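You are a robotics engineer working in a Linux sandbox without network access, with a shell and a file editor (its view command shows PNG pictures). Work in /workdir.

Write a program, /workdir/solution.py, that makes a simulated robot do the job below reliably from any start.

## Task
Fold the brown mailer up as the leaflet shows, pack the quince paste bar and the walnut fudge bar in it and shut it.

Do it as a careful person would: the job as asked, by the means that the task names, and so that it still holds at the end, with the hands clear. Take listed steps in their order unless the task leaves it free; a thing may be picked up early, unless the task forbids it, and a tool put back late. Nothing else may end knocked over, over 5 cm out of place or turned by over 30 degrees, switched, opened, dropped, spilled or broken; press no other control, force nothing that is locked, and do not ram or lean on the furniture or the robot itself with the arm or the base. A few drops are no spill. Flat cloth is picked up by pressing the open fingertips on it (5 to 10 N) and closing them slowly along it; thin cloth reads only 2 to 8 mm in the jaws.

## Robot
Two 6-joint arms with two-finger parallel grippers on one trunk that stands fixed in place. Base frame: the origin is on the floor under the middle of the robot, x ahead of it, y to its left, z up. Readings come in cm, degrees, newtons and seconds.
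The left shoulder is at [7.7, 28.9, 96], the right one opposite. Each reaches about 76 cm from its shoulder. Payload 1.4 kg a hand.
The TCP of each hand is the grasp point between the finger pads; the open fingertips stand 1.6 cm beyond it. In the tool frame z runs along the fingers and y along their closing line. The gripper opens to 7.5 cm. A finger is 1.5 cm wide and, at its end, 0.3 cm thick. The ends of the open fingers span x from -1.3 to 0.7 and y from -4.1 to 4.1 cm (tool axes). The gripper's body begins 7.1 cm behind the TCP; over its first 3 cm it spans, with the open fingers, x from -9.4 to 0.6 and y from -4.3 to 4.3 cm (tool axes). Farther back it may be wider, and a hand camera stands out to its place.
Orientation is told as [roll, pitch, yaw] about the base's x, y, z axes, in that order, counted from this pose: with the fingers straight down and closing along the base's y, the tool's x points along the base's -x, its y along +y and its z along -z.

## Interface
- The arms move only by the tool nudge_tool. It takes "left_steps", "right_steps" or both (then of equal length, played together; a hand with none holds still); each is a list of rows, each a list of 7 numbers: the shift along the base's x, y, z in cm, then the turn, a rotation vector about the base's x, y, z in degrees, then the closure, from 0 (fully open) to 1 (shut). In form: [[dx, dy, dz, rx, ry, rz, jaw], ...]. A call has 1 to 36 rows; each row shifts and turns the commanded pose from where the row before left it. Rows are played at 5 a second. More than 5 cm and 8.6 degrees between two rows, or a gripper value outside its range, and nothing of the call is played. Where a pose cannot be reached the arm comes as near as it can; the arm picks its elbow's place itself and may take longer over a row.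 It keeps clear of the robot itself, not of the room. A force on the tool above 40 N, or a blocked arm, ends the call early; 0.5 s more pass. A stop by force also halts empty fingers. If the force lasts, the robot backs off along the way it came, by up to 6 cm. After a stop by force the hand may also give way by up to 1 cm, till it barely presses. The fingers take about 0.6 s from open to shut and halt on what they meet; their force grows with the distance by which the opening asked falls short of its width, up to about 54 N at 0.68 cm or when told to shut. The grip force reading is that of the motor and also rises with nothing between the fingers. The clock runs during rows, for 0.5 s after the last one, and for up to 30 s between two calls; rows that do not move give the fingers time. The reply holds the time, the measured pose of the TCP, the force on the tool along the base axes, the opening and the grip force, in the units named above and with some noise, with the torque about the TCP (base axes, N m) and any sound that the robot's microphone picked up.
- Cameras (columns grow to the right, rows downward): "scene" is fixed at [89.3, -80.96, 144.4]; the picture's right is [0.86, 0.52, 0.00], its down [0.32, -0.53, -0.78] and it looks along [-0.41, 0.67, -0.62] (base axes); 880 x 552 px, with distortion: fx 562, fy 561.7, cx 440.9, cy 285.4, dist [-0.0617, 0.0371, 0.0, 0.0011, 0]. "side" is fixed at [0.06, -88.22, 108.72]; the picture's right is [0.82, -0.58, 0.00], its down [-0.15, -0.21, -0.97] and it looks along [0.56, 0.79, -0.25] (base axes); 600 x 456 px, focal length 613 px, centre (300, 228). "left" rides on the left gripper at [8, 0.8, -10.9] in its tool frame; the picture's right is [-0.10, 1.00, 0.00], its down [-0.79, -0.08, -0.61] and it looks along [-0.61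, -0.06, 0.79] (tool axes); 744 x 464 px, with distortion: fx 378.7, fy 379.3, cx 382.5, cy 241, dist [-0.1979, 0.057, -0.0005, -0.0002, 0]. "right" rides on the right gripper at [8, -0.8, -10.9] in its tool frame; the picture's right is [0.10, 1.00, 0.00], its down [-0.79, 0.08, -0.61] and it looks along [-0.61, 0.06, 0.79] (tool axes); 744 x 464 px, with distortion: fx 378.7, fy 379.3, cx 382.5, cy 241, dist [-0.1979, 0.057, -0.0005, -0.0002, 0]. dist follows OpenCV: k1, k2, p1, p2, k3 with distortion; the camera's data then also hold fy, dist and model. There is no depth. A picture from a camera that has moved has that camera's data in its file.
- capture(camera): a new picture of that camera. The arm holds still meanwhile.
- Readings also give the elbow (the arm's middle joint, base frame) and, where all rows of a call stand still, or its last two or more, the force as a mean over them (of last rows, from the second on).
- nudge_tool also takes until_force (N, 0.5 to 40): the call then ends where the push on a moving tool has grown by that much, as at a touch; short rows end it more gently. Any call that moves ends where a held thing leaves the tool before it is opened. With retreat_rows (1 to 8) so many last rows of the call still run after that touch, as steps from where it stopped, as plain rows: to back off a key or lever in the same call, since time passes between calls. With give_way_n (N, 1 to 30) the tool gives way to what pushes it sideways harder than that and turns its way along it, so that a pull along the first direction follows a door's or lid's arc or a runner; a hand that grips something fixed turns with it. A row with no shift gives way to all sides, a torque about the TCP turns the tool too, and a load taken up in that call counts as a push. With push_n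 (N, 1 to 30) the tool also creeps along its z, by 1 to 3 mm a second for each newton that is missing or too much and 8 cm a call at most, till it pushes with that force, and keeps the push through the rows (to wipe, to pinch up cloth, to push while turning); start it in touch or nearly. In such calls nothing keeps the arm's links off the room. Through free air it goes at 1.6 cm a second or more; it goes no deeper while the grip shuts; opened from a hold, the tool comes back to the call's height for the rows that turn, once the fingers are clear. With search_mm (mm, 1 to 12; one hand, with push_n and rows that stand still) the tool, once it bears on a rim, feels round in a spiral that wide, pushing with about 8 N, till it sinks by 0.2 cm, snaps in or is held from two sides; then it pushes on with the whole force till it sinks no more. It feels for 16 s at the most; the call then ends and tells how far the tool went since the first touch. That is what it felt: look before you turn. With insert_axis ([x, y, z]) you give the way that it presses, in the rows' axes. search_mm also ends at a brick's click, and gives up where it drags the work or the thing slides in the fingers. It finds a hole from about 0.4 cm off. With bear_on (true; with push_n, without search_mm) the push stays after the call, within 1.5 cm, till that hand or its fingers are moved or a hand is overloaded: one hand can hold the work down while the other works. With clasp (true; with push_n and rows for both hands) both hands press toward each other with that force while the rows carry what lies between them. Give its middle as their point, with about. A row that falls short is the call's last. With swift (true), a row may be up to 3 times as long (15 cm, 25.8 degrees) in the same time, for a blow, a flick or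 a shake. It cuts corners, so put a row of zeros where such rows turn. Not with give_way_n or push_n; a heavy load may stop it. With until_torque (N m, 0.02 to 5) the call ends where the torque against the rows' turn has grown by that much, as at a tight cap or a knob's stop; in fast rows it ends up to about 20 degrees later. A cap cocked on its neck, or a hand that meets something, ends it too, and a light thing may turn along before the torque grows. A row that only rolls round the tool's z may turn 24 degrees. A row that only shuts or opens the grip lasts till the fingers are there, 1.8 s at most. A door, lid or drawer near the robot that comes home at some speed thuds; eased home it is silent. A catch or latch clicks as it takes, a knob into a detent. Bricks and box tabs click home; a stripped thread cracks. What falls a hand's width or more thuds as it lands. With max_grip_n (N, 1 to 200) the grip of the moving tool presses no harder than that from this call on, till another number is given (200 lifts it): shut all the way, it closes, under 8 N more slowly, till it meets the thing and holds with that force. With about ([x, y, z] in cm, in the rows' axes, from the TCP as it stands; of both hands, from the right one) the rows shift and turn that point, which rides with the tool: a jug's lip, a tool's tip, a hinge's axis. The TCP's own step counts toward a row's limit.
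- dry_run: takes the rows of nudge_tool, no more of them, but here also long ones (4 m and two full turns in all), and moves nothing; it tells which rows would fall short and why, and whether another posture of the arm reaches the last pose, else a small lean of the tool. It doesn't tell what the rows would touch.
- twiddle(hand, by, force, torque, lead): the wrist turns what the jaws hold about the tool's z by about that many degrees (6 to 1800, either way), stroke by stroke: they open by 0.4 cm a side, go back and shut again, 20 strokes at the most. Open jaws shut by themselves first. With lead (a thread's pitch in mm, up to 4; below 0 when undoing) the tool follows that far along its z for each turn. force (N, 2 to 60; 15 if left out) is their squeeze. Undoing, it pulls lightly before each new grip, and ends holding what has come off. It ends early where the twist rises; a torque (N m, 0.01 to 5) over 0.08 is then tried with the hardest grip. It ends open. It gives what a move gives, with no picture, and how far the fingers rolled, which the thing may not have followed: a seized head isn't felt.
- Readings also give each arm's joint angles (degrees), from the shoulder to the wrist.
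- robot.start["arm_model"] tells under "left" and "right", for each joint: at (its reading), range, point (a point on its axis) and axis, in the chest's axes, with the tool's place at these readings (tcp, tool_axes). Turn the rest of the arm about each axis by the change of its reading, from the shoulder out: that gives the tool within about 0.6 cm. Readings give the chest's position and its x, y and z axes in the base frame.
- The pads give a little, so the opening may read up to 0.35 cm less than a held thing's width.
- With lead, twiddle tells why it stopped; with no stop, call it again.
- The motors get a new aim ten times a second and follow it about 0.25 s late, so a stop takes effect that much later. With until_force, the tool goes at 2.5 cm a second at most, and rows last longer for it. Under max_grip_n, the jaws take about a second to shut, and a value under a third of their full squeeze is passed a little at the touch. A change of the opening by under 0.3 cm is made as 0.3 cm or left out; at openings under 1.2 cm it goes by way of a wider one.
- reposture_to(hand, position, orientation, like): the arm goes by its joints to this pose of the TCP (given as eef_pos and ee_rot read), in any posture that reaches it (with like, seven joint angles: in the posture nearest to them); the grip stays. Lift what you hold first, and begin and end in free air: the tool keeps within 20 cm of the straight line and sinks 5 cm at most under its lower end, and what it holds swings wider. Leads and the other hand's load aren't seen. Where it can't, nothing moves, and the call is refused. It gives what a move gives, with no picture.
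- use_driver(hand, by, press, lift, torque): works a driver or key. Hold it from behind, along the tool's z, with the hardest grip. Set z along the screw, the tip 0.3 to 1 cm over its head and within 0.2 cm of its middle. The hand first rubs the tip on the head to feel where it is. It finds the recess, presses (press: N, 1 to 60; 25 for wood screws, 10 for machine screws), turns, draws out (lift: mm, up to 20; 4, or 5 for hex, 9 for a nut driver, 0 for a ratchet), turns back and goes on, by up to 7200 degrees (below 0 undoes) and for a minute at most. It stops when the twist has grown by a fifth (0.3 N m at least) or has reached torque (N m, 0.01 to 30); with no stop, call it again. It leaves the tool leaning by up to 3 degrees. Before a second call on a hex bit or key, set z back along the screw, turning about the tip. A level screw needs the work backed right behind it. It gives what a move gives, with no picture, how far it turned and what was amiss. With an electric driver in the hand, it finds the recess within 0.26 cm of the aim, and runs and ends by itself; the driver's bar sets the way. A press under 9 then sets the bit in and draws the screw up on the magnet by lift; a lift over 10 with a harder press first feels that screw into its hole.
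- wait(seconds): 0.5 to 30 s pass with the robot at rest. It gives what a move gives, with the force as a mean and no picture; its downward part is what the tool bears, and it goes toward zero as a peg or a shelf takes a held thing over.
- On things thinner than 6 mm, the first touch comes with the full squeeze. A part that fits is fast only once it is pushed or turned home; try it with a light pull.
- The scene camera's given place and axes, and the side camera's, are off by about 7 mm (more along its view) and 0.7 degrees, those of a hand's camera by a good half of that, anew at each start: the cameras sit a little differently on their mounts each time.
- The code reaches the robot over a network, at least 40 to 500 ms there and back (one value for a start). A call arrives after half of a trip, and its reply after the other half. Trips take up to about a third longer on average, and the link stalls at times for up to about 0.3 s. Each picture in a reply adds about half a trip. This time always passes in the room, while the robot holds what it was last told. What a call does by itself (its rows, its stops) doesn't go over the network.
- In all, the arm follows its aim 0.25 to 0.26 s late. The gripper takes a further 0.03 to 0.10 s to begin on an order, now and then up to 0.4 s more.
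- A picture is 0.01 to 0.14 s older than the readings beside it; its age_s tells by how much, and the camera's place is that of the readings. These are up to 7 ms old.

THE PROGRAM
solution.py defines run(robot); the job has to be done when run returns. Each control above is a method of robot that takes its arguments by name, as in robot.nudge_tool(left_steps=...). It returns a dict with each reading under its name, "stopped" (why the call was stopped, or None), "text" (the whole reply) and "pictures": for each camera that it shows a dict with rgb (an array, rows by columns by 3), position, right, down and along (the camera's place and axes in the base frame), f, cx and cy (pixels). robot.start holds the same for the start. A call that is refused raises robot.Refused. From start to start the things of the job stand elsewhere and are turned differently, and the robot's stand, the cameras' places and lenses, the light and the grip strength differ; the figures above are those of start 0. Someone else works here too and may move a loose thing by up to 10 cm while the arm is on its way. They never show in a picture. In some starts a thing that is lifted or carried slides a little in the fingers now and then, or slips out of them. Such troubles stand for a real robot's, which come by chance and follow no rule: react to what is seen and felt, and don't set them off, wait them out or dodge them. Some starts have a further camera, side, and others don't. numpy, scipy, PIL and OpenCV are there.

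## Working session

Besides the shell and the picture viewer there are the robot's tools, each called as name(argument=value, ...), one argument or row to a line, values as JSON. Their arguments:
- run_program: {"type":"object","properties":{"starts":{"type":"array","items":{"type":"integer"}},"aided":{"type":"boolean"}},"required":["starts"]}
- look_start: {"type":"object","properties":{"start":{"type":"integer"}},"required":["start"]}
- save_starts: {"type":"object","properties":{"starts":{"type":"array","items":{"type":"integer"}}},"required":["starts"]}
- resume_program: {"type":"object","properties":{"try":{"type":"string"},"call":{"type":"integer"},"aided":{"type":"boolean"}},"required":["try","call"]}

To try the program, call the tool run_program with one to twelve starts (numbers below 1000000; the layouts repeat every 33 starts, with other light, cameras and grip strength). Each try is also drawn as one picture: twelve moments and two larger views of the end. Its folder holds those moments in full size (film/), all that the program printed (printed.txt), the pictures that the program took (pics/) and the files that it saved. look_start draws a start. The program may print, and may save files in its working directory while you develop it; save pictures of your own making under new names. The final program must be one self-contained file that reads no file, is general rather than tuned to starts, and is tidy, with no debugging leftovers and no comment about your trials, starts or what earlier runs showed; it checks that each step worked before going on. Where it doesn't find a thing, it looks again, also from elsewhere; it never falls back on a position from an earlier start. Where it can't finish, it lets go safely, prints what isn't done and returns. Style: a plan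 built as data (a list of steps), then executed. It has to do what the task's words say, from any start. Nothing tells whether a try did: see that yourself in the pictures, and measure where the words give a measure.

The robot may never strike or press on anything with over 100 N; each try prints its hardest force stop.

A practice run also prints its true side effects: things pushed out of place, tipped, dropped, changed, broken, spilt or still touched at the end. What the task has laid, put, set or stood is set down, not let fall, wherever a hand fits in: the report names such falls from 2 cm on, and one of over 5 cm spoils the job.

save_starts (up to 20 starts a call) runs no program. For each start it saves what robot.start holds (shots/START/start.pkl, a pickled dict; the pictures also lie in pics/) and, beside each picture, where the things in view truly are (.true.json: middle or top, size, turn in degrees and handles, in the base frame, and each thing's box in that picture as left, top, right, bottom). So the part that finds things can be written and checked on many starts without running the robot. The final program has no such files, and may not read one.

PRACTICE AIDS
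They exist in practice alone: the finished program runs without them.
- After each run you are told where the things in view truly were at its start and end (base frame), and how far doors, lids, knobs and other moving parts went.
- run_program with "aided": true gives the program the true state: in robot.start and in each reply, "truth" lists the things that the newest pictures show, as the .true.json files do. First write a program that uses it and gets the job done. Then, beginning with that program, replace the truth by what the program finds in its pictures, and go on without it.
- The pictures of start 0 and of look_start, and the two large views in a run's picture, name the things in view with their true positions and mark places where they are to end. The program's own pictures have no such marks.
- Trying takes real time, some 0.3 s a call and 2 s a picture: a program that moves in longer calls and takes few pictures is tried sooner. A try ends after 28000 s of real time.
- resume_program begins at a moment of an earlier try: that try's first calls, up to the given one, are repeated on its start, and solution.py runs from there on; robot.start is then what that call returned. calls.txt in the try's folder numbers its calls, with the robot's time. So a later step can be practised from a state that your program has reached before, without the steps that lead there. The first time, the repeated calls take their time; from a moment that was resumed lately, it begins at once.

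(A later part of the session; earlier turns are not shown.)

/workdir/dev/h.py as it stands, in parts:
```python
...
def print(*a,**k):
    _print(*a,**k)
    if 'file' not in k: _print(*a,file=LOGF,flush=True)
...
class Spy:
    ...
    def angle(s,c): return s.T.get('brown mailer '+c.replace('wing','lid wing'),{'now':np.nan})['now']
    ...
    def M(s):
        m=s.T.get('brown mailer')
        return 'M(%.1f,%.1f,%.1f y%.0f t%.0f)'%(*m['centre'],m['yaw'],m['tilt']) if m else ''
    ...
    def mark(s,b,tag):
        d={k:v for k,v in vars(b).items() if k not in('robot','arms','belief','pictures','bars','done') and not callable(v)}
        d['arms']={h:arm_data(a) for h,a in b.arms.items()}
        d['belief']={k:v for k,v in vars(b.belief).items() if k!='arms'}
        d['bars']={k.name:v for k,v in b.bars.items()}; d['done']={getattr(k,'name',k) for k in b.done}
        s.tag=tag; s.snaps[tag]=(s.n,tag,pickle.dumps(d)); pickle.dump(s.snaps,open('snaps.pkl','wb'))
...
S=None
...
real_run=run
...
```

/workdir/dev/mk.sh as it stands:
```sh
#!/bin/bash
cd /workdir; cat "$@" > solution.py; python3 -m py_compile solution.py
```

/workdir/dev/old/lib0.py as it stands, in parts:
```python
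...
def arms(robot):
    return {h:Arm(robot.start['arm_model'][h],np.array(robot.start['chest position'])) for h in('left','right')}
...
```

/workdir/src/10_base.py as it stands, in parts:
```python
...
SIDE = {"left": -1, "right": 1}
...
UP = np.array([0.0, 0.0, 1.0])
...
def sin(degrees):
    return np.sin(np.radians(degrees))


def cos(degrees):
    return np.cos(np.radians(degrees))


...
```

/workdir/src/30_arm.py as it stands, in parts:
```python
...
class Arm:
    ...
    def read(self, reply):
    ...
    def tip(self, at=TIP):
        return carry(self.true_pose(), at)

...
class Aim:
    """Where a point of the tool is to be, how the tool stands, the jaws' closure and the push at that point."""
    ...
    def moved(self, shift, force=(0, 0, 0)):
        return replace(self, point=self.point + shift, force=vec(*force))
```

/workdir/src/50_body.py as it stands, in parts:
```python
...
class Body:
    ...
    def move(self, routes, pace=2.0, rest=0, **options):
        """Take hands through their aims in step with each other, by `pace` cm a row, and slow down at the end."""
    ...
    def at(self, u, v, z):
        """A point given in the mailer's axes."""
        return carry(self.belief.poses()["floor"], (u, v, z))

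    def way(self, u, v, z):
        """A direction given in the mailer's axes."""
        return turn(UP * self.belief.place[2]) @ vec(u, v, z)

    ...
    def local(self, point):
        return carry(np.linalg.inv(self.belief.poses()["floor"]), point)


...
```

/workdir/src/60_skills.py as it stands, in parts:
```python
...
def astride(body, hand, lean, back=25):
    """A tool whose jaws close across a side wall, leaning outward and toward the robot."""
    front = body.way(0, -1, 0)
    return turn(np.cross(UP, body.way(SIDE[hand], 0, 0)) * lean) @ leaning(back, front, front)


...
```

```bash
cd /workdir; cat dev/h.py dev/go.sh dev/snap.py dev/lg.sh dev/pic.py dev/rep.py dev/dry.py dev/fake.py
```

```text
import pickle, base64, zlib, time, traceback
np.set_printoptions(precision=1, suppress=True, linewidth=200)
SHORT={'brown mailer ':'','left ':'L','right ':'R','front ':'f','back ':'b','inner wall':'in','outer wall':'out','wall top':'top','lid wing':'wing','tuck flap':'tuck'}
def short(k):
    for a,b in SHORT.items(): k=k.replace(a,b)
    return k
BARS={b.name:b for b in (QUINCE,FUDGE)}
LOGF=open('log.txt','w')
def log(*a): print(*a,file=LOGF,flush=True)
_print=print
def print(*a,**k):
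    _print(*a,**k)
    if 'file' not in k: _print(*a,file=LOGF,flush=True)
def arm_data(a): return {q:(dict(vars(w)) if q=='aim' else w) for q,w in vars(a).items()}
class Spy:
    """wraps the robot: keeps truth and call count; the program itself never sees the truth"""
    def __init__(s,robot):
        s.robot=robot; s.start=robot.start; s.Refused=robot.Refused; s.T={}; s.n=0; s.r=robot.start; s.take(robot.start)
        s.snaps={}; s.pics=[]; s.last={}; s.tag=''; s.npic=0; s.fits=[]
    def take(s,r):
        s.seen=[]
        for t in r.get('truth') or []:
            o=s.T.get(t['name']); s.T[t['name']]=t; s.seen.append(t['name'])
            if o and t['name'] in BARS and np.linalg.norm(np.subtract(o['centre'],t['centre']))>.4: log('   ',t['name'],np.round(t['centre'],1),'y%.0f t%.0f'%(t['yaw'],t.get('tilt',0)))
        if 'time' in r and 'left_eef_pos' in r: s.r=r
    def __getattr__(s,name):
        def f(**kw):
            r=getattr(s.robot,name)(**kw); s.n+=1; s.take(r)
            extra={k:v for k,v in r.items() if not k.startswith(('left_','right_','chest','left joints','right joints')) and k not in('stopped','text','time','truth','pictures','stops so far','taken')}
            if extra or r.get('stopped'): log('  EXTRA',s.n,name,extra,r.get('stopped'))
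            return r
        return f
    def angle(s,c): return s.T.get('brown mailer '+c.replace('wing','lid wing'),{'now':np.nan})['now']
    def place(s):
        m=s.T.get('brown mailer',{'centre':[0,0,0],'yaw':0}); return np.r_[m['centre'][:2],m['yaw']]
    def M(s):
        m=s.T.get('brown mailer')
        return 'M(%.1f,%.1f,%.1f y%.0f t%.0f)'%(*m['centre'],m['yaw'],m['tilt']) if m else ''
    def changed(s):
        o=[]
        for c in CREASES:
            v=s.angle(c)
            if abs(v-s.last.get(c,0))>=1.5: o.append('%s=%.0f'%(short(c),v)); s.last[c]=v
        m=s.T.get('brown mailer')
        if m:
            p=np.r_[m['centre'],m['yaw']/5,m['tilt']/5]
            if abs(p-s.last.get('M',0)).max()>.25: o.append(s.M()); s.last['M']=p
        return ' '.join(o)
    def errors(s,B,lim=3):
        e=B.place-s.place(); e[2]=wrap(e[2])
        return 'err(%.1f %.1f %.1f) '%tuple(e)+' '.join('%s=%.0f/%.0f'%(short(c),B.angle(c),s.angle(c)) for c in CREASES if abs(B.angle(c)-s.angle(c))>lim)
    def mark(s,b,tag):
        d={k:v for k,v in vars(b).items() if k not in('robot','arms','belief','pictures','bars','done') and not callable(v)}
        d['arms']={h:arm_data(a) for h,a in b.arms.items()}
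        d['belief']={k:v for k,v in vars(b.belief).items() if k!='arms'}
        d['bars']={k.name:v for k,v in b.bars.items()}; d['done']={getattr(k,'name',k) for k in b.done}
        s.tag=tag; s.snaps[tag]=(s.n,tag,pickle.dumps(d)); pickle.dump(s.snaps,open('snaps.pkl','wb'))
def restore(b,blob):
    d=pickle.loads(blob)
    for h,a in d.pop('arms').items():
        a['aim']=Aim(**a['aim']); vars(b.arms[h]).update(a)
    vars(b.belief).update(d.pop('belief'))
    b.bars={BARS[k]:v for k,v in d.pop('bars').items()}; b.done={BARS.get(k,k) for k in d.pop('done')}; vars(b).update(d)
S=None
def wrapped(cls,name):
    def deco(f):
        old=getattr(cls,name); setattr(cls,name,lambda *a,**k:f(old,*a,**k))
    return deco
WANT=[]
@wrapped(Body,'trace')
def _(old,b,routes,*a,**k):
    WANT[:]=[dict(zip(routes,x)) for x in zip(*routes.values())]
    try: return old(b,routes,*a,**k)
    finally: WANT.clear()
@wrapped(Body,'move')
def _(old,b,routes,*a,**k):
    try: return old(b,routes,*a,**k)
    finally:
        o=[]; W=WANT.pop(0) if WANT else None
        for h in routes:
            A=b.arms[h]; p=b.local(A.tip(A.aim.at)); e=p-b.local((W[h] if W else A.aim).point); F=turn(-UP*b.belief.place[2])@A.force
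            o.append('%s(%.1f %.1f %.1f)'%(h[0],*p)+('e(%.1f %.1f %.1f)'%tuple(e) if np.linalg.norm(e)>.5 else '')+('F(%.0f %.0f %.0f)'%tuple(F) if np.linalg.norm(F)>5 else '')+('w%.1f'%A.opening if A.jaw>.9 and A.opening>.15 else ''))
        who=[f.name for f in traceback.extract_stack() if f.name not in('_','<lambda>','move','trace','travel','against_holder')][-1]
        log(' ',S.n,who,' '.join(o),S.changed())
@wrapped(Body,'picture')
def _(old,b,camera):
    shot=b.robot.capture(camera=camera)['pictures'][camera]
    P=Picture(camera,shot,b.belief); P.number=len(S.pics)
    S.pics.append(dict(call=S.n,tag=S.tag,camera=camera,shot={k:v for k,v in shot.items() if k!='rgb'},arms={h:arm_data(a) for h,a in b.arms.items()},
                       state=b.belief.state.copy(),truth=dict(S.T),seen=list(S.seen)))
    return P
@wrapped(Belief,'learn')
def _(old,B,pictures,*a,**k):
    rec=dict(tag=S.tag,pics=[p.number for p in pictures],belief={k:(v.copy() if hasattr(v,'copy') else v) for k,v in vars(B).items() if k!='arms'},a=a,k=k)
    ok=old(B,pictures,*a,**k); rec['after']=B.state.copy(); S.fits.append(rec)
    seen,met=sum(B.tally.values()) if B.tally else (0,0)
    log(' look#%d'%(len(S.fits)-1),S.n,''.join(p.camera[0] for p in pictures),ok,'%d/%d'%(met,seen),S.errors(B),'|',S.changed())
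    return ok
@wrapped(Bar,'find')
def _(old,bar,pictures,*a,**k):
    place=old(bar,pictures,*a,**k); t=S.T.get(bar.name)
    e=None if place is None or not t else np.r_[place[:2]-t['centre'][:2],wrap(2*(place[2]-t['yaw']))/2]
    log(' bar',bar.name[:6],[p.number for p in pictures],place,'err',e)
    return place
def dump(): pickle.dump((S.pics,S.fits),open('looks.pkl','wb'))
def shadow(number,step):
    count=[0]
    def action(b):
        count[0]+=1; S.mark(b,'%d.%d'%(number,count[0])); dump()
        log('== %s %s call %d t%.0f'%(S.tag,step.goal,S.n,S.r['time']),S.M(),S.errors(b.belief))
        if STOP and number>=STOP[0]: raise KeyboardInterrupt
        return step.action(b)
    return replace(step,action=action)
STOP=[]
real_run=run
def boot(robot):
    global S
    S=Spy(robot); b=Body(S); first=0
    if 'SNAP' in globals():
        S.n,tag,blob=pickle.loads(zlib.decompress(base64.b64decode(SNAP))); restore(b,blob); first=int(tag.split('.')[0])
        b.pictures=[b.picture(c) for c in ('scene',)+HANDS]
    return b,first
def run(robot):
    global Body
    b,first=boot(robot); PLAN[:]=[shadow(i,st) for i,st in enumerate(PLAN)][first:]
    kind=Body; Body=lambda r:b; t0=time.process_time()
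    try: real_run(S)
    except KeyboardInterrupt: pass
    except Exception: print(traceback.format_exc()[-900:])
    finally: Body=kind; dump()
    print('END',S.tag,'call',S.n,'t%.0f'%S.r['time'],'cpu%.0f'%(time.process_time()-t0),'pics',len(S.pics),S.M(),S.errors(b.belief))
    print('tries',' '.join(k for k in S.snaps if not k.endswith('.1')))
#!/bin/bash
# go.sh [RUN TAG] : build the shadow version of solution.py (dev/x.py is appended)
cd /workdir
if [ -z "$1" ]; then echo > dev/cmd.py; else python3 dev/snap.py $1 $2 || exit; fi
touch dev/x.py; dev/mk.sh src/*.py dev/h.py dev/cmd.py dev/x.py
#!/usr/bin/env python3
"""snap.py RUN TAG -> dev/cmd.py with SNAP; prints the call to resume from"""
import sys,glob,pickle,base64,zlib
run=glob.glob(f'/workdir/runs/{int(sys.argv[1]):03d}_*')[0]
s=pickle.load(open(run+'/snaps.pkl','rb'))[sys.argv[2]]
open('/workdir/dev/cmd.py','w').write('\nSNAP=%r\n'%base64.b64encode(zlib.compress(pickle.dumps(s))).decode()); print(run.split('/')[-1],s[0])
#!/bin/bash
# lg.sh RUN_START FROM TO [exclude regex]
r=${1%_*}; k=${1#*_}; f=$(printf "/workdir/runs/%03d_start%s/log.txt" $r $k)
sed -n "/^== $2/,/^== $3/p" $f | grep -a -v -E "${4:-stand_back|let_go}" | sed 's/-0\.0\b/0/g; s/ 0\.0\b/ 0/g; s/(0\.0\b/(0/g; s/,74\.[12] /,/; s/ t0)/)/; s/ True / /; s/  */ /g' | cut -c1-${C:-170}
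#!/usr/bin/env python3
"""pic.py RUN_START pattern[,pattern] [cols] [width] -> view/s.jpg (patterns: names in pics/ or film/)"""
import sys,glob,cv2,numpy as np,os
r,k=sys.argv[1].split('_'); run=f'/workdir/runs/{int(r):03d}_start{k}'
fs=[f for p in sys.argv[2].split(',') for f in sorted(glob.glob(f'{run}/pics/{p}*.png') if not p.startswith('f') else glob.glob(f'{run}/film/{p[1:]}*.png'))]
cols=int(sys.argv[3]) if len(sys.argv)>3 else 2; W=int(sys.argv[4]) if len(sys.argv)>4 else 700; H=int(W*.627); ims=[]
for f in fs:
    im=cv2.imread(f); s=min(W/im.shape[1],H/im.shape[0]); im=cv2.resize(im,None,fx=s,fy=s,interpolation=cv2.INTER_AREA)[:H,:W]
    c=np.zeros((H,W,3),np.uint8); c[:im.shape[0],:im.shape[1]]=im; cv2.putText(c,os.path.basename(f)[:-4],(5,18),0,.55,(0,255,0),2); ims.append(c)
while len(ims)%cols: ims.append(ims[0]*0)
cv2.imwrite('/workdir/view/s.jpg',np.vstack([np.hstack(ims[i:i+cols]) for i in range(0,len(ims),cols)]),[1,88]); print(len(fs))
exec(open('/workdir/dev/pre.py').read())
import os
class Run:
    def __init__(s,name):
        r,k=name.split('_'); s.dir=f'/workdir/runs/{int(r):03d}_start{k}'; s.k=int(k)
        s.pics,s.fits=pickle.load(open(s.dir+'/looks.pkl','rb'))
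        s.files=sorted((f for f in glob.glob(s.dir+'/pics/*.png') if not os.path.basename(f).startswith('000')),key=lambda f:int(os.path.basename(f).split('_')[0]))[-len(s.pics):]
    def belief(s,i,data=None):
        p=s.pics[i]; arms={}
        for h,d in p['arms'].items():
            a=Arm.__new__(Arm); vars(a).update(d); arms[h]=a
        B=Belief(arms); B.state=p['state'].copy()
        if data: vars(B).update({k:(v.copy() if hasattr(v,'copy') else v) for k,v in data.items()})
        return B
    def rgb(s,i): return cv2.imread(s.files[i])[...,::-1]
    def picture(s,i):
        P=Picture(s.pics[i]['camera'],dict(s.pics[i]['shot'],rgb=s.rgb(i)),s.belief(i)); P.rgb=s.rgb(i); P.truth=s.pics[i]['truth']; return P
    def fit(s,n):
        f=s.fits[n]; return s.belief(f['pics'][0],f['belief']),[s.picture(i) for i in f['pics']]
def true_state(T):
    m=T['brown mailer']; return np.r_[m['centre'][:2],m['yaw']],np.array([T.get('brown mailer '+c.replace('wing','lid wing'),{'now':0})['now'] for c in CREASES])
def sheet(ims,cols=2,W=700,name='/workdir/view/s.jpg'):
    H=int(W*.627); out=[]
    for im in ims:
        if im.ndim==2: im=np.stack([im]*3,-1)
        s=min(W/im.shape[1],H/im.shape[0]); im=cv2.resize(np.ascontiguousarray(im.astype(np.uint8)),None,fx=s,fy=s,interpolation=cv2.INTER_AREA if s<1 else cv2.INTER_CUBIC)[:H,:W]
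        c=np.zeros((H,W,3),np.uint8); c[:im.shape[0],:im.shape[1]]=im; out.append(c)
    while len(out)%cols: out.append(out[0]*0)
    cv2.imwrite(name,np.vstack([np.hstack(out[i:i+cols]) for i in range(0,len(out),cols)])[...,::-1],[1,88])
def grey(like): return np.nan_to_num(like,nan=.3)*255
def draw(P,place,angles,colour=(0,255,0),im=None):
    im=P.rgb.copy() if im is None else im; poses=panel_poses(place,angles)
    for n,p in PANELS.items():
        for q in P.project(carry(poses[n],p.rim)): cv2.circle(im,tuple(int(x) for x in q),0,colour,-1)
    return im
def crop(P,im,place,half=17,z=6):
    c=P.project(vec(place[0],place[1],74+z)); r=int(half*P.focal[0]/np.linalg.norm(P.place[:3,3]-vec(place[0],place[1],78)))
    return cv2.getRectSubPix(np.ascontiguousarray(im),(int(2*r*1.3),int(2*r*1.3*.627)),tuple(map(float,c)))
#!/usr/bin/env python3
"""dry.py [starts] : run src on a kinematic fake (python errors, unreachable aims, clearance of travel)"""
import sys,pickle,glob,json,os,io,contextlib,traceback
exec(open('/workdir/dev/pre.py').read())
exec(open('/workdir/dev/fake.py').read())
for k in (sys.argv[1:] or ['22']):
    F=Fake(int(k)); out=io.StringIO()
    try:
        with contextlib.redirect_stdout(out): run(F)
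        print(k,F.rows//5,'s',F.looks,'looks',' | '.join(out.getvalue().splitlines())[:int(os.environ.get('W',400))])
    except Exception: print(k,'\n'.join(out.getvalue().splitlines()[-2:])); print(''.join(traceback.format_exc().splitlines(1)[-10:]))
class Fake:
    class Refused(Exception): pass
    def __init__(s,k):
        s.start=pickle.load(open(f'/workdir/shots/{k}/start.pkl','rb')); s.rows=0; s.looks=0; s.T=truth(k); s.held=None
        s.bars={b:np.r_[s.T[b.name]['centre'][:2],s.T[b.name]['yaw']] for b in (QUINCE,FUDGE)}
    def __getattr__(s,n): return lambda **k:{'stopped':None}
WATCH=[]
def play(b,arms,commands,**o):
    F.rows+=len(commands); F.body=b
    for w in WATCH: w(b,arms,commands)
    for a,(c,j) in zip(arms,commands[-1]):
        a.command=a.chain(c)[0]; a.asked=c; a.jaw=j; a.joints=a.goal; a.reading=a.chain(a.goal)[0]; a.opening=7.5*(1-j)
        if o.get('max_grip_n')==BAR_GRIP and j==1:
            near=min(F.bars,key=lambda q:np.linalg.norm(F.bars[q][:2]-a.tip()[:2]))
            if np.linalg.norm(F.bars[near][:2]-a.tip()[:2])<3: F.held=(a.name,near)
        if F.held and F.held[0]==a.name:
            if j<1: F.held=None
            else: a.opening=4.5; x=a.true_pose()[:3,0]; F.bars[F.held[1]]=np.r_[a.tip()[:2],np.degrees(np.arctan2(x[1],x[0]))]
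    b.sounds.append('click')
Body.play=play; Body.read=lambda b,r:None
def _pic(b,c): F.looks+=1
Body.picture=_pic
def _find(B,*a): m=F.T['brown mailer']; B.reset(Belief.PLACE,[*m['centre'][:2],m['yaw']],1)
Belief.find=_find; Belief.learn=lambda B,*a,**k:True; Belief.see_fingertips=lambda B,p:None
Bar.find=lambda bar,*a,**k:F.bars[bar].copy()
_rake=rake
def rake(b,h,place,*a):
    _rake(b,h,place,*a); near=min(F.bars,key=lambda q:np.linalg.norm(F.bars[q][:2]-place[:2])); F.bars[near][:2]+=12*homeward(b,h,vec(*place[:2],0))[:2]
```

```bash
cd /workdir; dev/lg.sh 58_10 10.1 11 | head -70; echo ------; dev/lg.sh 58_21 10.1 11 | head -60; cat dev/pre.py; cat dev/clr.py
```

```text
== 10.1 fold and lock the right side wall call 288 t503 M(41.3,-0.3,y-90) err(0 0.4 0.1) Lfear=77/86 Rfear=80/86
 289 hold_floor l(-3.9 -5.1 12.6)w2.6 
 290 hold_down l(-1.8 -0.4 1.0) 
 291 hold_down l(-1.9 -0.7 0.5)F(1 -1 24) 
 292 straighten_walls r(7.7 -9.7 11.0)w0.4 
 293 straighten_walls r(7.6 -6.2 3.5)F(2 -5 3) fwall=92
 294 straighten_walls r(7.6 -9.1 14.3) fwall=88
 295 straighten_walls r(18.1 -1.4 14.9) 
 296 straighten_walls r(8.0 11.4 2.5) 
 297 straighten_walls r(8.0 6.3 2.4) bwall=90
 298 straighten_walls r(20.0 6.4 10.6) bwall=86
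 299 pry_flap r(23.5 -0.1 7.9) 
 300 pry_flap r(23.4 0.1 1.0) 
 301 pry_flap r(21.9 -0.1 0.2)F(7 -2 3) l(-1.6 -0.7 0.6)e(0.4 -0.4 0.3)F(-2 -1 22) 
 302 pry_flap r(21.9 -0.2 0.2)F(7 -1 0) l(-1.6 -0.6 0.6)e(0.4 -0.3 0.3)F(-3 -1 24) 
 303 pry_flap r(21.9 -0.2 1.3)F(8 -1 0) l(-1.5 -0.6 0.6)e(0.5 -0.3 0.3)F(-3 -0 24) Rout=2 Rtop=3 Rin=3
 304 pry_flap r(21.4 -0.2 2.9)F(8 1 0) l(-1.5 -0.6 0.6)e(0.5 -0.3 0.3)F(-4 1 24) Rout=-0 Rtop=13 Rin=13
 305 pry_flap r(20.2 -0.2 4.5)e(-0.4 -0.2 0.4)F(6 -1 2) l(-1.6 -0.6 0.6)e(0.4 -0.3 0.3)F(-3 -1 23) Rtop=16 Rin=29
 306 pry_flap r(19.0 0.3 5.4)e(-0.5 0.3 0.1)F(7 -2 1) l(-1.7 -0.7 0.5)e(0.3 -0.4 0.2)F(-2 -1 24) bwall=83 Rtop=2 Rin=16
 307 pry_flap r(23.9 0.3 5.3) l(-1.9 -0.7 0.4)F(-0 -0 24) 
 look#26 310 slr 331/353 err(0 0.2 0.3) Rtop=9/2 Rin=9/16 | 
 311 roll_flap r(20.9 -1.0 0.5) 
 312 roll_flap r(19.5 -1.2 4.2) Rout=11 Rtop=8 Rin=24
 313 roll_flap r(16.8 -1.1 7.7) Rout=30 Rtop=12 Rin=31
 314 roll_flap r(13.0 -0.8 9.9) Rout=53
 315 roll_flap r(8.4 -1.0 10.1) bwall=82 Rfear=89 Rbear=88 Rout=83 Rtop=11 Rin=29
 316 roll_flap r(5.9 -1.0 8.1) Rbear=90 Rout=90 Rtop=33 Rin=42
 317 roll_flap r(4.1 -1.0 6.8) Rtop=54
 318 roll_flap r(4.2 -0.9 5.6) Rtop=65 Rin=45
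 319 ease_off l(-4.1 -5.7 10.9) 
 320 leave_floor l(-18.0 -5.3 11.3) 
 321 roll_flap r(4.2 -1.0 4.9)e(-0.6 0 0.4) Rtop=71 Rin=48 M(41.3,0.0,y-90)
 322 roll_flap r(4.7 -0.7 4.0)e(-0.8 0.3 0.5) Rtop=76 Rin=56 M(41.3,0.3,y-90)
 323 roll_flap r(5.7 -0.6 2.9)e(-0.6 0.4 0.2) bwall=84 Rtop=85 Rin=67
 324 roll_flap r(6.8 -0.7 2.3) Rtop=88 Rin=73 M(41.2,-0.1,y-90)
 325 lock_flap r(8.4 -0.8 2.3) Rout=89 Rin=67 M(41.2,-0.9,y-89)
 326 lock_flap r(8.9 -0.6 2.3)w0.9 fwall=86 Rtop=68 Rin=112 M(41.4,-0.2,y-90)
 327 lock_flap r(8.9 -0.7 2.3)w0.9 
 328 lock_flap r(8.8 -0.6 2.3)e(0 0.4 0.7)F(-1 -0 13)w0.9 
 329 lock_flap r(8.6 -1.1 2.0) Rin=90 M(41.3,-1.1,74.4 y-89 t1)
 330 lock_flap r(9.2 -1.1 1.9)w0.9 Rtop=70 Rin=110 M(41.3,-0.5,74.3 y-90 t1)
 331 lock_flap r(9.2 -1.1 1.9)w0.9 
 332 lock_flap r(9.2 -1.3 1.6)F(-0 -1 15)w0.9 
 333 lock_flap r(8.8 -1.1 1.6)e(0.5 -0.1 -0.5) M(41.0,-0.8,y-90)
 334 lock_flap r(9.1 -1.0 1.9)w0.9 M(40.9,-0.4,y-90)
 335 lock_flap r(9.1 -1.0 1.9)w0.9 
 336 lock_flap r(9.0 -1.2 1.7)F(-1 -0 18)w0.9 
 337 lock_flap r(9.2 -1.0 1.7) Rtop=68 Rin=92 M(40.8,-1.0,y-89)
 338 lock_flap r(9.4 -5.1 9.7) fwall=84 Lout=2 Rtop=62 Rin=83 M(35.9,-2.7,79.5 y-91 t30)
 look#27 342 slr False 47/832 err(10.2 2.8 -2.7) fwall=88/82 Rout=90/52 Rtop=70/48 Rin=109/65 | 
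 look#28 342 slr False 92/783 err(9.0 -1.5 -42.1) fwall=88/82 Rout=90/52 Rtop=70/48 Rin=109/65 | 
 EXTRA 343 nudge_tool {'right hand out of reach, approached as far as the arm can': 'row 8 (row 8: the arm would meet the other arm; short by 0.4 cm and 1.0 degrees)'} No
fold and lock the right side wall: the move was cut short (right hand out of reach, approached as far as the arm can: row 8 (row 8: the arm would meet the other arm; shor
Not done: fold and lock the right side wall; fold and lock the left side wall; pack the quince paste bar; pack the walnut fudge bar; fold the left wing; fold the right wi
END 10.1 call 345 t624 cpu14 pics 80 M(31.1,-2.8,79.6 y-87 t75) err(10.2 2.8 -2.7) fwall=88/82 bwall=83/76 Rout=90/52 Rtop=70/48 Rin=109/65
tries 2.2 3.2 3.3 7.2
------
== 10.1 fold and lock the right side wall call 246 t502 M(41.2,-0.5,y-90) err(0.1 0.5 -0.3) 
 247 hold_floor l(-4.2 -5.0 12.4)e(-0.2 0 -0.6)w2.0 
 248 hold_down l(-2.2 -0.5 0.7) 
 249 hold_down l(-2.3 -0.4 0.7)F(-1 -4 26) 
 250 straighten_walls r(7.6 -9.7 10.9) 
 251 straighten_walls r(7.6 -6.1 3.3) fwall=92
 252 straighten_walls r(7.6 -9.1 14.3) fwall=89
 253 straighten_walls r(18.2 -1.5 14.7) 
 254 straighten_walls r(8.1 11.3 2.3)e(0.3 -0.2 -0.5) 
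 255 straighten_walls r(7.9 6.3 2.4) bwall=92 Rwing=3
 256 straighten_walls r(19.9 6.2 10.2)e(0.1 -0.3 -0.6) bwall=89 Rwing=1
 257 pry_flap r(23.4 -0.1 7.8) 
 258 pry_flap r(23.4 0.1 0.8) 
 259 pry_flap r(21.8 0.1 0.1)F(6 0 3) l(-1.9 -0.4 0.8)e(0.1 -0.1 0.5)F(-5 -3 26) 
 260 pry_flap r(21.8 0.1 0.1)F(7 -2 1) l(-1.9 -0.4 0.8)e(0.1 -0.1 0.5)F(-3 -4 27) 
 261 pry_flap r(21.8 0.1 1.2)F(8 1 -0) l(-1.9 -0.5 0.8)e(0.1 -0.2 0.5)F(-7 -2 27) Rout=2 Rtop=4 Rin=3
 262 pry_flap r(21.3 0.1 2.9)F(8 1 1) l(-1.9 -0.4 0.8)e(0.1 -0.1 0.5)F(-6 -2 27) Rout=-0 Rtop=13 Rin=13
 263 pry_flap r(18.3 0.2 4.3)e(-2.3 0.2 0.1) l(-1.9 -0.4 0.8)e(0.1 -0.1 0.5)F(-5 -3 25) Rtop=-0 Rin=5
 264 pry_flap r(18.8 0.2 4.9)e(-0.6 0.2 -0.3)F(8 -2 0) l(-1.9 -0.4 0.8)e(0.1 -0.1 0.5)F(-3 -3 27) 
 265 pry_flap r(23.6 0.1 4.6) l(-2.2 -0.5 0.7)F(-2 -2 25) 
 look#20 268 slr 333/400 err(0 0.5 0.1) Rtop=3/-0 | 
 269 pry_flap r(23.5 -0.3 7.8)e(0.3 -0.3 -0.3) 
 270 pry_flap r(23.5 0.3 0.8) 
 271 pry_flap r(21.7 0.1 0.1)F(8 1 4) l(-1.9 -0.4 0.8)e(0.1 -0.1 0.5)F(-5 -3 26) 
 272 pry_flap r(21.7 0.1 0.1)F(9 -1 1) l(-1.9 -0.4 0.8)e(0.1 -0.1 0.5)F(-5 -3 26) 
 273 pry_flap r(21.5 0.1 1.5)e(-0.4 0.1 0.3)F(10 -1 2) l(-1.9 -0.5 0.8)e(0.1 -0.1 0.5)F(-7 -3 27) Rtop=5 Rin=13
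 274 pry_flap r(20.9 0.1 3.0)e(-0.5 0.1 0.3)F(9 -1 3) l(-1.9 -0.4 0.8)e(0.1 -0.1 0.5)F(-5 -2 27) Rtop=11 Rin=22
 275 pry_flap r(19.7 0.1 4.4)e(-0.9 0.1 0.3)F(5 -0 3) l(-1.9 -0.4 0.8)e(0.1 -0.1 0.5)F(-5 -2 26) Rtop=14 Rin=37
 276 pry_flap r(18.9 0.4 5.2)e(-0.6 0.4 -0.1)F(9 -2 3) l(-1.9 -0.4 0.8)e(0.1 -0.1 0.5)F(-5 -1 27) bwall=86 Rout=4 Rtop=13 Rin=46
 277 pry_flap r(23.6 0.3 4.8) l(-2.3 -0.4 0.7)F(-1 -3 26) Rout=0 Rtop=2 Rin=22
 look#21 280 slr 303/399 err(0.1 0.5 0.1) Rtop=13/2 Rin=12/22 | 
 281 roll_flap r(20.8 -1.1 0.3) 
 282 roll_flap r(19.6 -1.5 3.8)e(0 -0.5 -0.2) Rout=8 Rtop=6 Rin=28
 283 roll_flap r(16.8 -1.0 7.6) Rout=27 Rtop=10 Rin=37
 284 roll_flap r(12.9 -0.8 10.0) Rout=51 Rin=40
 285 roll_flap r(8.4 -0.9 10.3) bwall=84 Rbear=87 Rout=77 Rtop=11 Rin=42
 286 roll_flap r(5.4 -0.9 8.6) Rfear=90 Rbear=90 Rout=90 Rtop=16 Rin=56
 287 roll_flap r(4.3 -0.9 6.4) Rin=85
 288 roll_flap r(4.4 -0.9 5.3) Rin=99
 289 ease_off l(-4.4 -5.4 10.9)e(-0.2 -0.1 -0.5) 
 290 leave_floor l(-18.3 -5.2 11.0)e(-0.2 0 -0.5) 
 291 roll_flap r(4.2 -1.0 4.6)e(-0.6 0 0.1) Rtop=14 Rin=110 M(41.4,0.0,y-90)
 292 roll_flap r(4.7 -0.9 3.8)e(-0.8 0.1 0.3) Rout=87 Rin=123 M(41.4,0.3,y-90)
 293 roll_flap r(5.5 -0.6 3.0)e(-0.8 0.4 0.3) Rout=90 Rin=135
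 294 roll_flap r(6.5 -0.5 2.5)e(-0.6 0.5 0.3) Rtop=29 Rin=131
 295 lock_flap r(8.3 -0.8 2.4) Rtop=22 M(41.2,-0.9,y-89)
 296 lock_flap r(9.0 -0.7 2.2)w0.9 Rtop=56 Rin=123 M(41.2,-0.4,y-89)
 297 lock_flap r(9.0 -0.7 2.2)w0.8 Rtop=58 Rin=121
 298 lock_flap r(8.9 -0.6 2.3)e(0.1 0.4 0.7)F(2 -2 14)w0.8 
 299 lock_flap r(8.8 -1.3 1.7)e(0.5 -0.3 -0.4) Rtop=44 Rin=112 M(41.1,-1.4,74.3 y-89 t1)
 300 lock_flap r(9.3 -1.3 1.7)e(0.5 -0.3 -0.4)w0.8 Rtop=58 Rin=122 M(41.1,-0.7,74.4 y-89 t2)
 301 lock_flap r(9.3 -1.3 1.7)e(0.5 -0.3 -0.4)w0.8 
 302 lock_flap r(9.2 -1.3 1.5)e(0.4 -0.3 -0.1)F(-1 -2 16)w0.8 M(41.0,-0.7,y-89)
 303 lock_flap r(8.7 -1.2 1.7)e(0.4 -0.2 -0.4) Rtop=44 Rin=112 M(41.4,-1.3,74.6 y-88 t4)
 304 lock_flap r(9.2 -1.2 1.7)e(0.4 -0.2 -0.4)w0.8 Rtop=58 Rin=122 M(41.5,-0.6,74.7 y-89 t5)
 305 lock_flap r(9.3 -1.2 1.7)e(0.5 -0.2 -0.4)w0.8 
 306 lock_flap r(9.2 -1.4 0.8)e(0.4 -0.4 -0.8)F(-0 1 13)w0.9 Rtop=60 Rin=119 M(41.4,-0.7,y-89)
 307 lock_flap r(9.6 -1.2 0.7) Rtop=48 Rin=115 M(41.5,-1.3,y-88)
 308 lock_flap r(9.8 -5.8 8.3)e(0.6 -0.6 -0.6) fwall=84 Rout=88 Rtop=43 Rin=108 M(36.1,-2.9,79.3 y-85 t20)
 look#22 312 slr False 54/1039 err(16.2 6.9 -19.9) fwall=89/82 bwall=88/84 Rout=90/52 Rtop=70/33 Rin=109/76 | 
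import pickle,glob
exec(''.join(open(f).read() for f in sorted(glob.glob('/workdir/src/*.py'))))
np.set_printoptions(precision=1,suppress=True,linewidth=200)
def fake(k=22):
    class F: start=pickle.load(open(f'/workdir/shots/{k}/start.pkl','rb'))
    return Body(F)
def boxed(b,x=41,y=0,yaw=-90,**kw):
    b.belief.state[Belief.PLACE]=(x,y,yaw)
    for c in CREASES:
        b.belief.guess(c,{'lid':0,'tuck flap':0,'left wing':0,'right wing':0}.get(c,90),1)
    for k,v in kw.items(): b.belief.guess(k.replace('_',' '),v,1)
import json
def truth(k):
    T={}
    for f in glob.glob(f'/workdir/shots/{k}/pics/*.true.json'):
        d=json.load(open(f))
        for t in (d if isinstance(d,list) else d.get('things',d)): T[t['name']]=t
    return T
#!/usr/bin/env python3
"""clr.py starts: worst clearance of each free-air move (by call site)"""
import sys,os,io,contextlib,traceback
exec(open('/workdir/dev/pre.py').read())
exec(open('/workdir/dev/fake.py').read())
from scipy.spatial import ConvexHull
from functools import lru_cache
@lru_cache(None)
def hulls(opening):
    parts=hand_parts(opening)[:4]+[block((0,9.5),(-1,1),(-10,-13)),block((6.5,10),(-2.2,2.2),(-9.5,-13.5)),block((0,-12),(-4.5,4.5),(-17,-27))]
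    pts=[]
    for p in parts:
        sh=np.linspace(0,1,5)[:,None,None,None]; pts.append((p[:,None]*sh+p*(1-sh)).reshape(-1,3))
    return [ConvexHull(p).equations for p in parts],np.unique(np.vstack(pts).round(1),axis=0)
SURF={}
for n,p in PANELS.items():
    poly=p.rim[:,:2].astype(np.float32); lo,hi=poly.min(0),poly.max(0)
    g=[(x,y,.15) for x in np.arange(lo[0],hi[0],1.5) for y in np.arange(lo[1],hi[1],1.5) if cv2.pointPolygonTest(poly,(float(x),float(y)),False)>0]
    SURF[n]=np.vstack([p.rim[::2]]+([np.array(g)] if g else []))
def dist(T,opening,pts):
    q=carry(np.linalg.inv(T),pts)
    return np.min([(q@e[:,:3].T+e[:,3]).max(1) for e in hulls(opening)[0]],0)
WORST={}
def watch(b,arms,commands):
    st=[f for f in traceback.extract_stack() if f.filename=='<string>']
    names=[f.name for f in st]
    if 'travel' not in names and not os.environ.get('ALL'): return
    site=[f for f in st if f.name not in('watch','play','move','travel','trace','against_holder')][-1]
    acts=[f.name for f in st if f.name not in('<module>','run','carry_out','watch','play','move','travel')]
    key=(F.goal,site.name,site.lineno)
    P=b.belief.poses(); pts={n:carry(P[n],SURF[n]) for n in PANELS}
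    for bar,pl in F.bars.items():
        if not(F.held and F.held[1]==bar) and bar not in b.done: pts[bar.name[:6]]=bar.rim(pl)+(0,0,TABLE+1.8)
    allp=np.vstack(list(pts.values())); own=np.concatenate([[n]*len(p) for n,p in pts.items()])
    for i,c in enumerate(commands):
        T={h:(a.true_pose(),round(a.opening,0)) for h,a in b.arms.items()}
        for a,(j,jaw) in zip(arms,c): T[a.name]=(a.chain(j)[0],round(7.5*(1-jaw),0))
        for a in arms:
            t,op=T[a.name]; d=dist(t,op,allp); w=carry(t,hulls(op)[1]); o={own[d.argmin()]:d.min()-.15,'table':w[:,2].min()-74}
            o['robot']=np.maximum(w[:,0]-13,w[:,2]-89).min(); o['hand']=dist(*T[OTHER[a.name]],w).min()-1
            for k,v in o.items():
                if v<float(os.environ.get('LIM',1.5)):
                    kk=key+(a.name[0],k)
                    if kk not in WORST or v<WORST[kk][0]: WORST[kk]=(v,F.k,i,len(commands))
WATCH.append(watch)
_co=carry_out
def carry_out(b,st): F.goal=st.goal; return _co(b,st)
for k in sys.argv[1:]:
    F=Fake(int(k)); F.k=k
    with contextlib.redirect_stdout(io.StringIO()): run(F)
for k,v in WORST.items(): print(*k,'%.1f start %s row %d/%d'%v)
```

```bash
cd /workdir; ls runs | tail -30 | tr '\n' ' '; echo; cat runs/046_*/printed.txt | cut -c1-200 | head -40; ls dev/old | tr '\n' ' '; ls runs/058_start10; tail -25 runs/058_start10/calls.txt | cut -c1-200
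```

```text
037_start22 038_start22 039_start22 040_start22 041_start22 042_start22 043_start22 044_start22 045_start22 046_start22 047_start22 048_start22 049_start22 050_start22 051_start22 052_start22 053_start22 054_start22 055_start22 056_start22 057_start0 057_start13 057_start22 057_start8 058_start0 058_start10 058_start13 058_start21 058_start22 058_start8 
open w 3.13 0.9 [ 8.  -0.8  2.2] [-1.2 -0.9  1.7] 89.0 97.6 57.6 tab 6.07 0.62 M(41.1,0.1,74.1 y-89 t0) []
12 w 2.44 7.4 [ 8.3 -0.6  2.1] [0.7 1.2 0. ] 89.0 94.6 67.4 tab 6.74 0.37 M(41.1,0.2,74.1 y-89 t0) []
12 w 2.32 8.8 [ 8.4 -0.6  2.1] [ 0.4  0.5 -0.8] 89.0 91.2 72.0 tab 6.86 0.37 M(41.1,0.2,74.2 y-89 t0) []
25 w 0.87 23.8 [ 8.5 -0.5  2.2] [ 1.5 -0.4  0.3] 89.9 71.0 109.1 tab 8.69 0.30 M(41.3,0.7,74.3 y-89 t1) []
6 w 0.93 6.9 [ 8.5 -0.5  2.2] [0.3 0.5 0.4] 89.9 71.1 109.0 tab 8.69 0.30 M(41.3,0.7,74.3 y-89 t1) []
  EXTRA 212 {'heard': 'click, click'} None
down w 0.93 8.1 [ 8.4 -0.4  1.9] [ 0.4  1.  10.8] 89.7 80.9 99.4 tab 8.68 0.19 M(41.3,0.7,74.2 y-89 t0) []
down10 w 0.93 7.8 [ 8.4 -0.4  1.9] [-0.7  0.8 10.8] 89.7 80.9 99.4 tab 8.68 0.19 M(41.3,0.7,74.2 y-89 t0) []
open w 3.02 0.0 [ 8.6 -1.3  1.3] [ 0.2 -0.9 -1.2] 89.6 81.3 97.9 tab 8.56 0.19 M(41.2,0.6,74.1 y-89 t0) []
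e1.py e10.py e11.py e12.py e2.py e3.py e4.py e5.py e6.py e7.py e8.py e9.py fit0.py fit1.py fit2.py fitk.py h.py lib0.py lid_v3.txt lid_v4.txt sight_v1.txt t1.py t2.py calls.txt
film
film.png
log.txt
looks.pkl
pics
printed.txt
snaps.pkl
solution.py
321 579.8 s nudge_tool
322 581.5 s nudge_tool
323 583.1 s nudge_tool
324 584.5 s nudge_tool
325 585.8 s nudge_tool
326 588.6 s nudge_tool
327 590.3 s nudge_tool
328 592.7 s nudge_tool
329 594.3 s nudge_tool
330 597.0 s nudge_tool
331 598.8 s nudge_tool
332 601.4 s nudge_tool
333 603.1 s nudge_tool
334 605.9 s nudge_tool
335 607.6 s nudge_tool
336 610.4 s nudge_tool
337 613.0 s nudge_tool
338 614.7 s nudge_tool
339 618.1 s nudge_tool
340 618.2 s capture
341 618.3 s capture
342 618.4 s capture
343 621.2 s nudge_tool
344 622.7 s nudge_tool
345 624.3 s nudge_tool
```

```bash
cd /workdir; grep -a -n "max_grip_n" runs/046_start22/solution.py | cut -c1-220 | tail; awk '/^def run/,0' runs/046_start22/solution.py | cut -c1-200 | tail -30; cat runs/047_*/printed.txt | cut -c1-170 | grep -a -n -i -E "lock|click|tab" | head -20
```

```text
881:    body.move({hand: route[0]}, rest=4, max_grip_n=15)
1001:    body.move({hand: replace(here, jaw=1)}, rest=5, max_grip_n=25)
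1125:    b.move({hand: shut}, rest=8, max_grip_n=12); st(12)
1126:    b.move({hand: shut}, rest=8, max_grip_n=12); st(12)
1127:    if A.opening>1.0: b.move({hand: shut}, rest=8, max_grip_n=25); st(25)
1128:    b.move({hand: shut}, rest=8, max_grip_n=6); st(6)
1130:    b.move({hand: shut.moved(-.5*UP,-8*UP)}, rest=8,max_grip_n=10); st('down10')
def run(robot):
    s,b=boot(robot); verbose(b,s); hand='right'; Q(b)
    A=b.arms[hand]
    def st(t): print(t,'w',A.opening,s.r['right_grasp_force'],b.local(A.tip()).round(1),A.force,tab(s),s.M(),b.sounds)
    here=Aim(b.at(8.3,-1,2.0),A.aim.axes,.58)
    b.move({hand:here},rest=3); st('open')
    shut=replace(here.moved(b.way(.6,0,0)),jaw=1)
    b.move({hand: shut}, rest=8, max_grip_n=12); st(12)
    b.move({hand: shut}, rest=8, max_grip_n=12); st(12)
    if A.opening>1.0: b.move({hand: shut}, rest=8, max_grip_n=25); st(25)
    b.move({hand: shut}, rest=8, max_grip_n=6); st(6)
    b.move({hand: shut.moved(-.5*UP,-8*UP)}, rest=8); st('down')
    b.move({hand: shut.moved(-.5*UP,-8*UP)}, rest=8,max_grip_n=10); st('down10')
    b.move({hand: replace(here, jaw=.6)}, rest=3); st('open')
1:  EXTRA 218 {'heard': 'click, click'} None
3:89.6 81.1 98.2 tab 8.57 0.19
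21:  EXTRA 252 {'heard': 'click, click'} None
24:89.6 81.1 98.1 tab 8.56 0.19 89.6 80.5 98.7 tab 8.56 0.20
```

```bash
cd /workdir; python3 - <<'E'
import pickle
for k in (22,10,21,13,0,8):
    s=pickle.load(open(f'shots/{k}/start.pkl','rb'))
    print(k,[ (q,s[q]) for q in s if 'grasp' in q or 'grip' in q])
print(s['text'][:1500])
E
for r in 039 043 044 045; do echo == $r; cut -c1-130 runs/${r}_*/printed.txt | tail -16; done
```

```text
22 [('left_grasp_force', 0.1), ('right_grasp_force', 0.0)]
10 [('left_grasp_force', 0.1), ('right_grasp_force', 0.1)]
21 [('left_grasp_force', 0.0), ('right_grasp_force', 0.1)]
13 [('left_grasp_force', 0.0), ('right_grasp_force', 0.1)]
0 [('left_grasp_force', 0.0), ('right_grasp_force', 0.0)]
8 [('left_grasp_force', 0.2), ('right_grasp_force', 0.1)]
time: 0.0
left_eef_pos: [30.61, 37.72, 95.05]
left_ee_rot: [0.5, 0.6, 0.1]
left_ft_force: [0.9, -0.1, 1.3]
left_ft_torque: [0.0, 0.03, 0.01]
left_width: 7.49
left_grasp_force: 0.2
left_joint angles: [-14.6, 7.0, 0.0, 104.0, 69.5, 90.6, -14.4]
left_elbow: [11.12, 31.31, 122.19]
right_eef_pos: [18.81, -53.25, 101.56]
right_ee_rot: [-0.9, 0.2, -0.1]
right_ft_force: [0.2, 0.5, 0.2]
right_ft_torque: [-0.01, 0.0, -0.02]
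right_width: 7.49
right_grasp_force: 0.1
right_joint angles: [-53.1, 3.6, 0.0, 92.8, 83.0, 90.7, -53.0]
right_elbow: [8.18, -32.89, 122.3]
chest position: [-0.0, 0.0, 96.0]
chest axes: [[1.0, 0.0, 0.0], [0.0, 1.0, 0.0], [0.0, 0.0, 1.0]]
== 039
MARK down 206 t430
207  Rin=57 M(41.1,0.0,74.1 y-89 t0)
open w 3.13 1.3 [ 8.1 -0.8  2.2] bwall=86 fwall=86 Rin=57 Rout=89 Rtop=98 M(41.1,0.0,74.1 y-89 t0) []
208  Rin=66 Rtop=95
8 w 2.44 7.1 [ 8.4 -0.7  2.2] bwall=86 fwall=86 Rin=66 Rout=89 Rtop=95 M(41.1,0.2,74.1 y-89 t0) []
209  Rin=70 Rtop=92
15 w 2.35 11.4 [ 8.4 -0.7  2.2] bwall=86 fwall=86 Rin=70 Rout=89 Rtop=92 M(41.1,0.2,74.1 y-89 t0) []
210  Rin=110 Rtop=70 M(41.2,0.7,74.2 y-89 t0)
25 w 0.9 16.9 [ 8.4 -0.7  2.3] bwall=86 fwall=86 Rin=110 Rout=90 Rtop=70 M(41.2,0.7,74.2 y-89 t0) []
open w 3.16 0.1 [ 8.4 -1.   1.1] bwall=86 fwall=86 Rin=109 Rout=90 Rtop=70 M(41.2,0.7,74.1 y-89 t0) []
8 w 1.04 6.0 [ 8.6 -0.8  0.9] bwall=86 fwall=86 Rin=109 Rout=90 Rtop=69 M(41.2,0.7,74.2 y-89 t0) []
15 w 0.87 22.0 [ 8.6 -0.8  0.9] bwall=86 fwall=86 Rin=110 Rout=90 Rtop=70 M(41.3,0.7,74.2 y-89 t0) []
25 w 0.87 21.5 [ 8.6 -0.8  0.9] bwall=86 fwall=86 Rin=110 Rout=90 Rtop=70 M(41.3,0.7,74.2 y-89 t0) []
35 w 0.87 35.7 [ 8.6 -0.8  0.9] bwall=86 fwall=86 Rin=110 Rout=90 Rtop=70 M(41.3,0.7,74.2 y-89 t0) []
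50 w 0.87 35.4 [ 8.6 -0.8  0.9] bwall=86 fwall=86 Rin=110 Rout=90 Rtop=70 M(41.3,0.7,74.2 y-89 t0) []
end w 6.79 0.0 [ 8.2 -0.7  1.1] bwall=86 fwall=86 Rin=109 Rout=90 Rtop=69 M(41.3,0.7,74.1 y-89 t0) []
== 043
2.1 w 2.15 7.3 [ 8.  -0.3  1.8] 88.9 83.6 83.0 tab 7.22 0.36 M(41.4,0.7,74.1 y-88 t0) []
1.75 w 1.83 4.7 [ 8.1 -0.2  1.8] 89.1 77.0 93.0 tab 7.59 0.35 M(41.4,0.8,74.1 y-88 t0) []
  EXTRA 212 {'stopped in row 5 (right hand)': 'the held thing left the tool; the commanded pose is now the measured one'} stopped 
1.4 w 1.45 4.4 [ 8.4 -0.4  1.7] 89.5 71.3 102.8 tab 8.04 0.34 M(41.4,0.7,74.1 y-89 t0) []
  EXTRA 213 {'stopped in row 2 (right hand)': 'the held thing left the tool; the commanded pose is now the measured one'} stopped 
1.3 w 1.3 2.8 [ 8.3 -0.5  1.7] 89.6 70.0 105.5 tab 8.20 0.34 M(41.4,0.7,74.1 y-89 t0) []
1.2 w 1.3 2.6 [ 8.3 -0.3  1.8] 89.6 70.0 105.6 tab 8.21 0.34 M(41.4,0.8,74.1 y-89 t0) []
  EXTRA 215 {'stopped in row 5 (right hand)': 'the held thing left the tool; the commanded pose is now the measured one'} stopped 
1.1 w 1.1 4.3 [ 8.5 -0.5  1.7] 89.8 69.6 108.2 tab 8.45 0.32 M(41.4,0.6,74.2 y-89 t0) []
1.0 w 1.1 4.6 [ 8.6 -0.5  1.7] 89.8 69.6 108.3 tab 8.46 0.32 M(41.4,0.6,74.1 y-89 t0) []
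  EXTRA 217 {'stopped in row 2 (right hand)': 'the held thing left the tool; the commanded pose is now the measured one'} stopped 
0.9 w 1.04 2.4 [ 9.1 -1.   1.4] 89.9 69.3 109.4 tab 8.54 0.32 M(41.2,0.2,74.1 y-89 t0) []
0.8 w 0.87 20.3 [ 9.  -1.   1.4] 90.0 70.1 110.0 tab 8.69 0.31 M(41.2,0.2,74.2 y-89 t0) []
down w 0.87 20.9 [ 9.  -1.   1.4] 90.0 70.3 109.8 tab 8.69 0.31 M(41.1,0.2,74.1 y-89 t0) []
down w 1.19 0.5 [ 9.3 -1.6  0.9] 89.8 69.4 109.4 tab 8.55 0.32 M(41.0,-0.1,74.1 y-89 t0) []
open w 3.04 0.0 [ 8.4 -1.1  1.5] 89.9 69.4 109.3 tab 8.54 0.32 M(41.1,0.1,74.1 y-89 t0) []
== 044
  File "<frozen runpy>", line 203, in _run_module_as_main
  File "<frozen runpy>", line 88, in _run_code
  File "solution.py", line 1129, in run
    b.move({hand:top.moved(0,-28*UP+f*out)},rest=4); st(f)
    ~~~~~~^^^^^^^^^^^^^^^^^^^^^^^^^^^^^^^^^^^^^^^^^
  File "solution.py", line 1097, in mv
    move(routes,*a,**k); o=[]; W=want.pop(0) if want else None
    ~~~~^^^^^^^^^^^^^^^
  File "solution.py", line 602, in move
    self.play(arms, commands + commands[-1:] * rest, **options)
    ~~~~~~~~~^^^^^^^^^^^^^^^^^^^^^^^^^^^^^^^^^^^^^^^^^^^^^^^^^^
  File "solution.py", line 628, in play
    raise Trouble(f"the move was cut short ({fault})")
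<run_path>.Trouble: the move was cut short (stopped in row 5 (right hand): the force on the tool passed its limit at 40 N (the rea
== 045
look M(41.3,0.9,74.1 y-89 t0) fwall=86 Lfear=85 Rbear=90 Rfear=90 Rin=109 Rout=90 Rtop=70
0 [-21.94   0.14   0.15] [-0.3  6.7  3.9] 0.0 -0.0 -0.0 tab 22.27 0.15 M(41.3,0.9,74.1 y-89 t0)
3 [-22.25   3.05   0.15] [-1.3  7.6  3.7] 0.0 -0.0 -0.0 tab 22.27 0.15 M(41.3,0.9,74.1 y-89 t0)
0 [-21.96  -0.2    0.15] [-1.5  7.   4.7] 0.1 -0.0 -0.0 tab 22.27 0.17 M(41.3,0.9,74.1 y-89 t0)
-3 [-22.24  -2.98   0.09] [-1.   8.8  5. ] 0.0 -0.0 -0.0 tab 22.27 0.15 M(41.3,0.9,74.1 y-89 t0)
-0.3 [-21.96  -0.09   0.12] [-0.8  6.2  2.7] 0.0 -0.0 -0.0 tab 22.27 0.15 M(41.3,0.9,74.1 y-89 t0)
3 [-22.22   3.12   0.16] [-1.5  8.5  4.1] 0.0 -0.0 -0.0 tab 22.27 0.15 M(41.3,0.9,74.1 y-89 t0)
```

```bash
cd /workdir; cat > dev/snap.py <<'E'
#!/usr/bin/env python3
"""snap.py RUN_START TAG -> dev/cmd.py with SNAP; prints the call to resume from"""
import sys,glob,pickle,base64,zlib
r,_,k=sys.argv[1].partition('_')
run=sorted(glob.glob(f'/workdir/runs/{int(r):03d}_start{k or "*"}'))[0]
s=pickle.load(open(run+'/snaps.pkl','rb'))[sys.argv[2]]
open('/workdir/dev/cmd.py','w').write('\nSNAP=%r\n'%base64.b64encode(zlib.compress(pickle.dumps(s))).decode()); print(run.split('/')[-1],s[0])
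E
python3 - <<'E'
s=open('/workdir/dev/h.py').read()
s=s.replace("""    try: real_run(S)
""","""    try: EXP(b) if 'EXP' in globals() else real_run(S)
""")
s+='''def side_state(b,hand,t=''):
    o,tp,i=(S.angle(f'{hand} {n}') for n in ('outer wall','wall top','inner wall')); A=b.arms[hand]
    u=9.32+6.1*cos(o)+.68*cos(o+tp)+6.17*cos(o+tp+i); z=.15+6.1*sin(o)+.68*sin(o+tp)+6.17*sin(o+tp+i)
    print(t,'w%.2f g%.1f'%(A.opening,S.r[hand+'_grasp_force']),b.local(A.tip()),'Fz%.0f'%A.force[2],'%.1f %.1f %.1f tab %.2f %.2f'%(o,tp,i,u,z),
          'walls %.1f %.1f ears %.1f %.1f'%tuple(S.angle(n) for n in ('front wall','back wall',hand+' front ear',hand+' back ear')),S.M()[-14:],''.join(b.sounds))
'''
open('/workdir/dev/h.py','w').write(s)
E
cat > dev/x.py <<'E'
def lock_flap(body,hand):
    S.mark(body,'10.lock'); arm=body.arms[hand]; st=lambda t:side_state(body,hand,t); st('start'); body.sounds.clear()
    tool=astride(body,hand,0); shut=Aim(body.at(SIDE[hand]*8.8,-1,2.1),tool,1)
    body.move({hand: replace(shut.moved(body.way(-SIDE[hand]*.5,0,0)),jaw=.58)},rest=2); st('open')
    for g in (25,6,6,4,3,2):
        body.move({hand:shut},rest=8,max_grip_n=g); st(g)
        if 'click' in ''.join(body.sounds): break
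    body.move({hand:shut},rest=8,max_grip_n=4); st(4)
    for d in (.4,.8,1.2,1.6):
        if 'click' in ''.join(body.sounds): break
        body.move({hand:shut.moved(-d*UP,-4*UP)},rest=4); st(-d)
    raise KeyboardInterrupt
E
dev/go.sh 58_10 10.1
```

```text
058_start10 288
```

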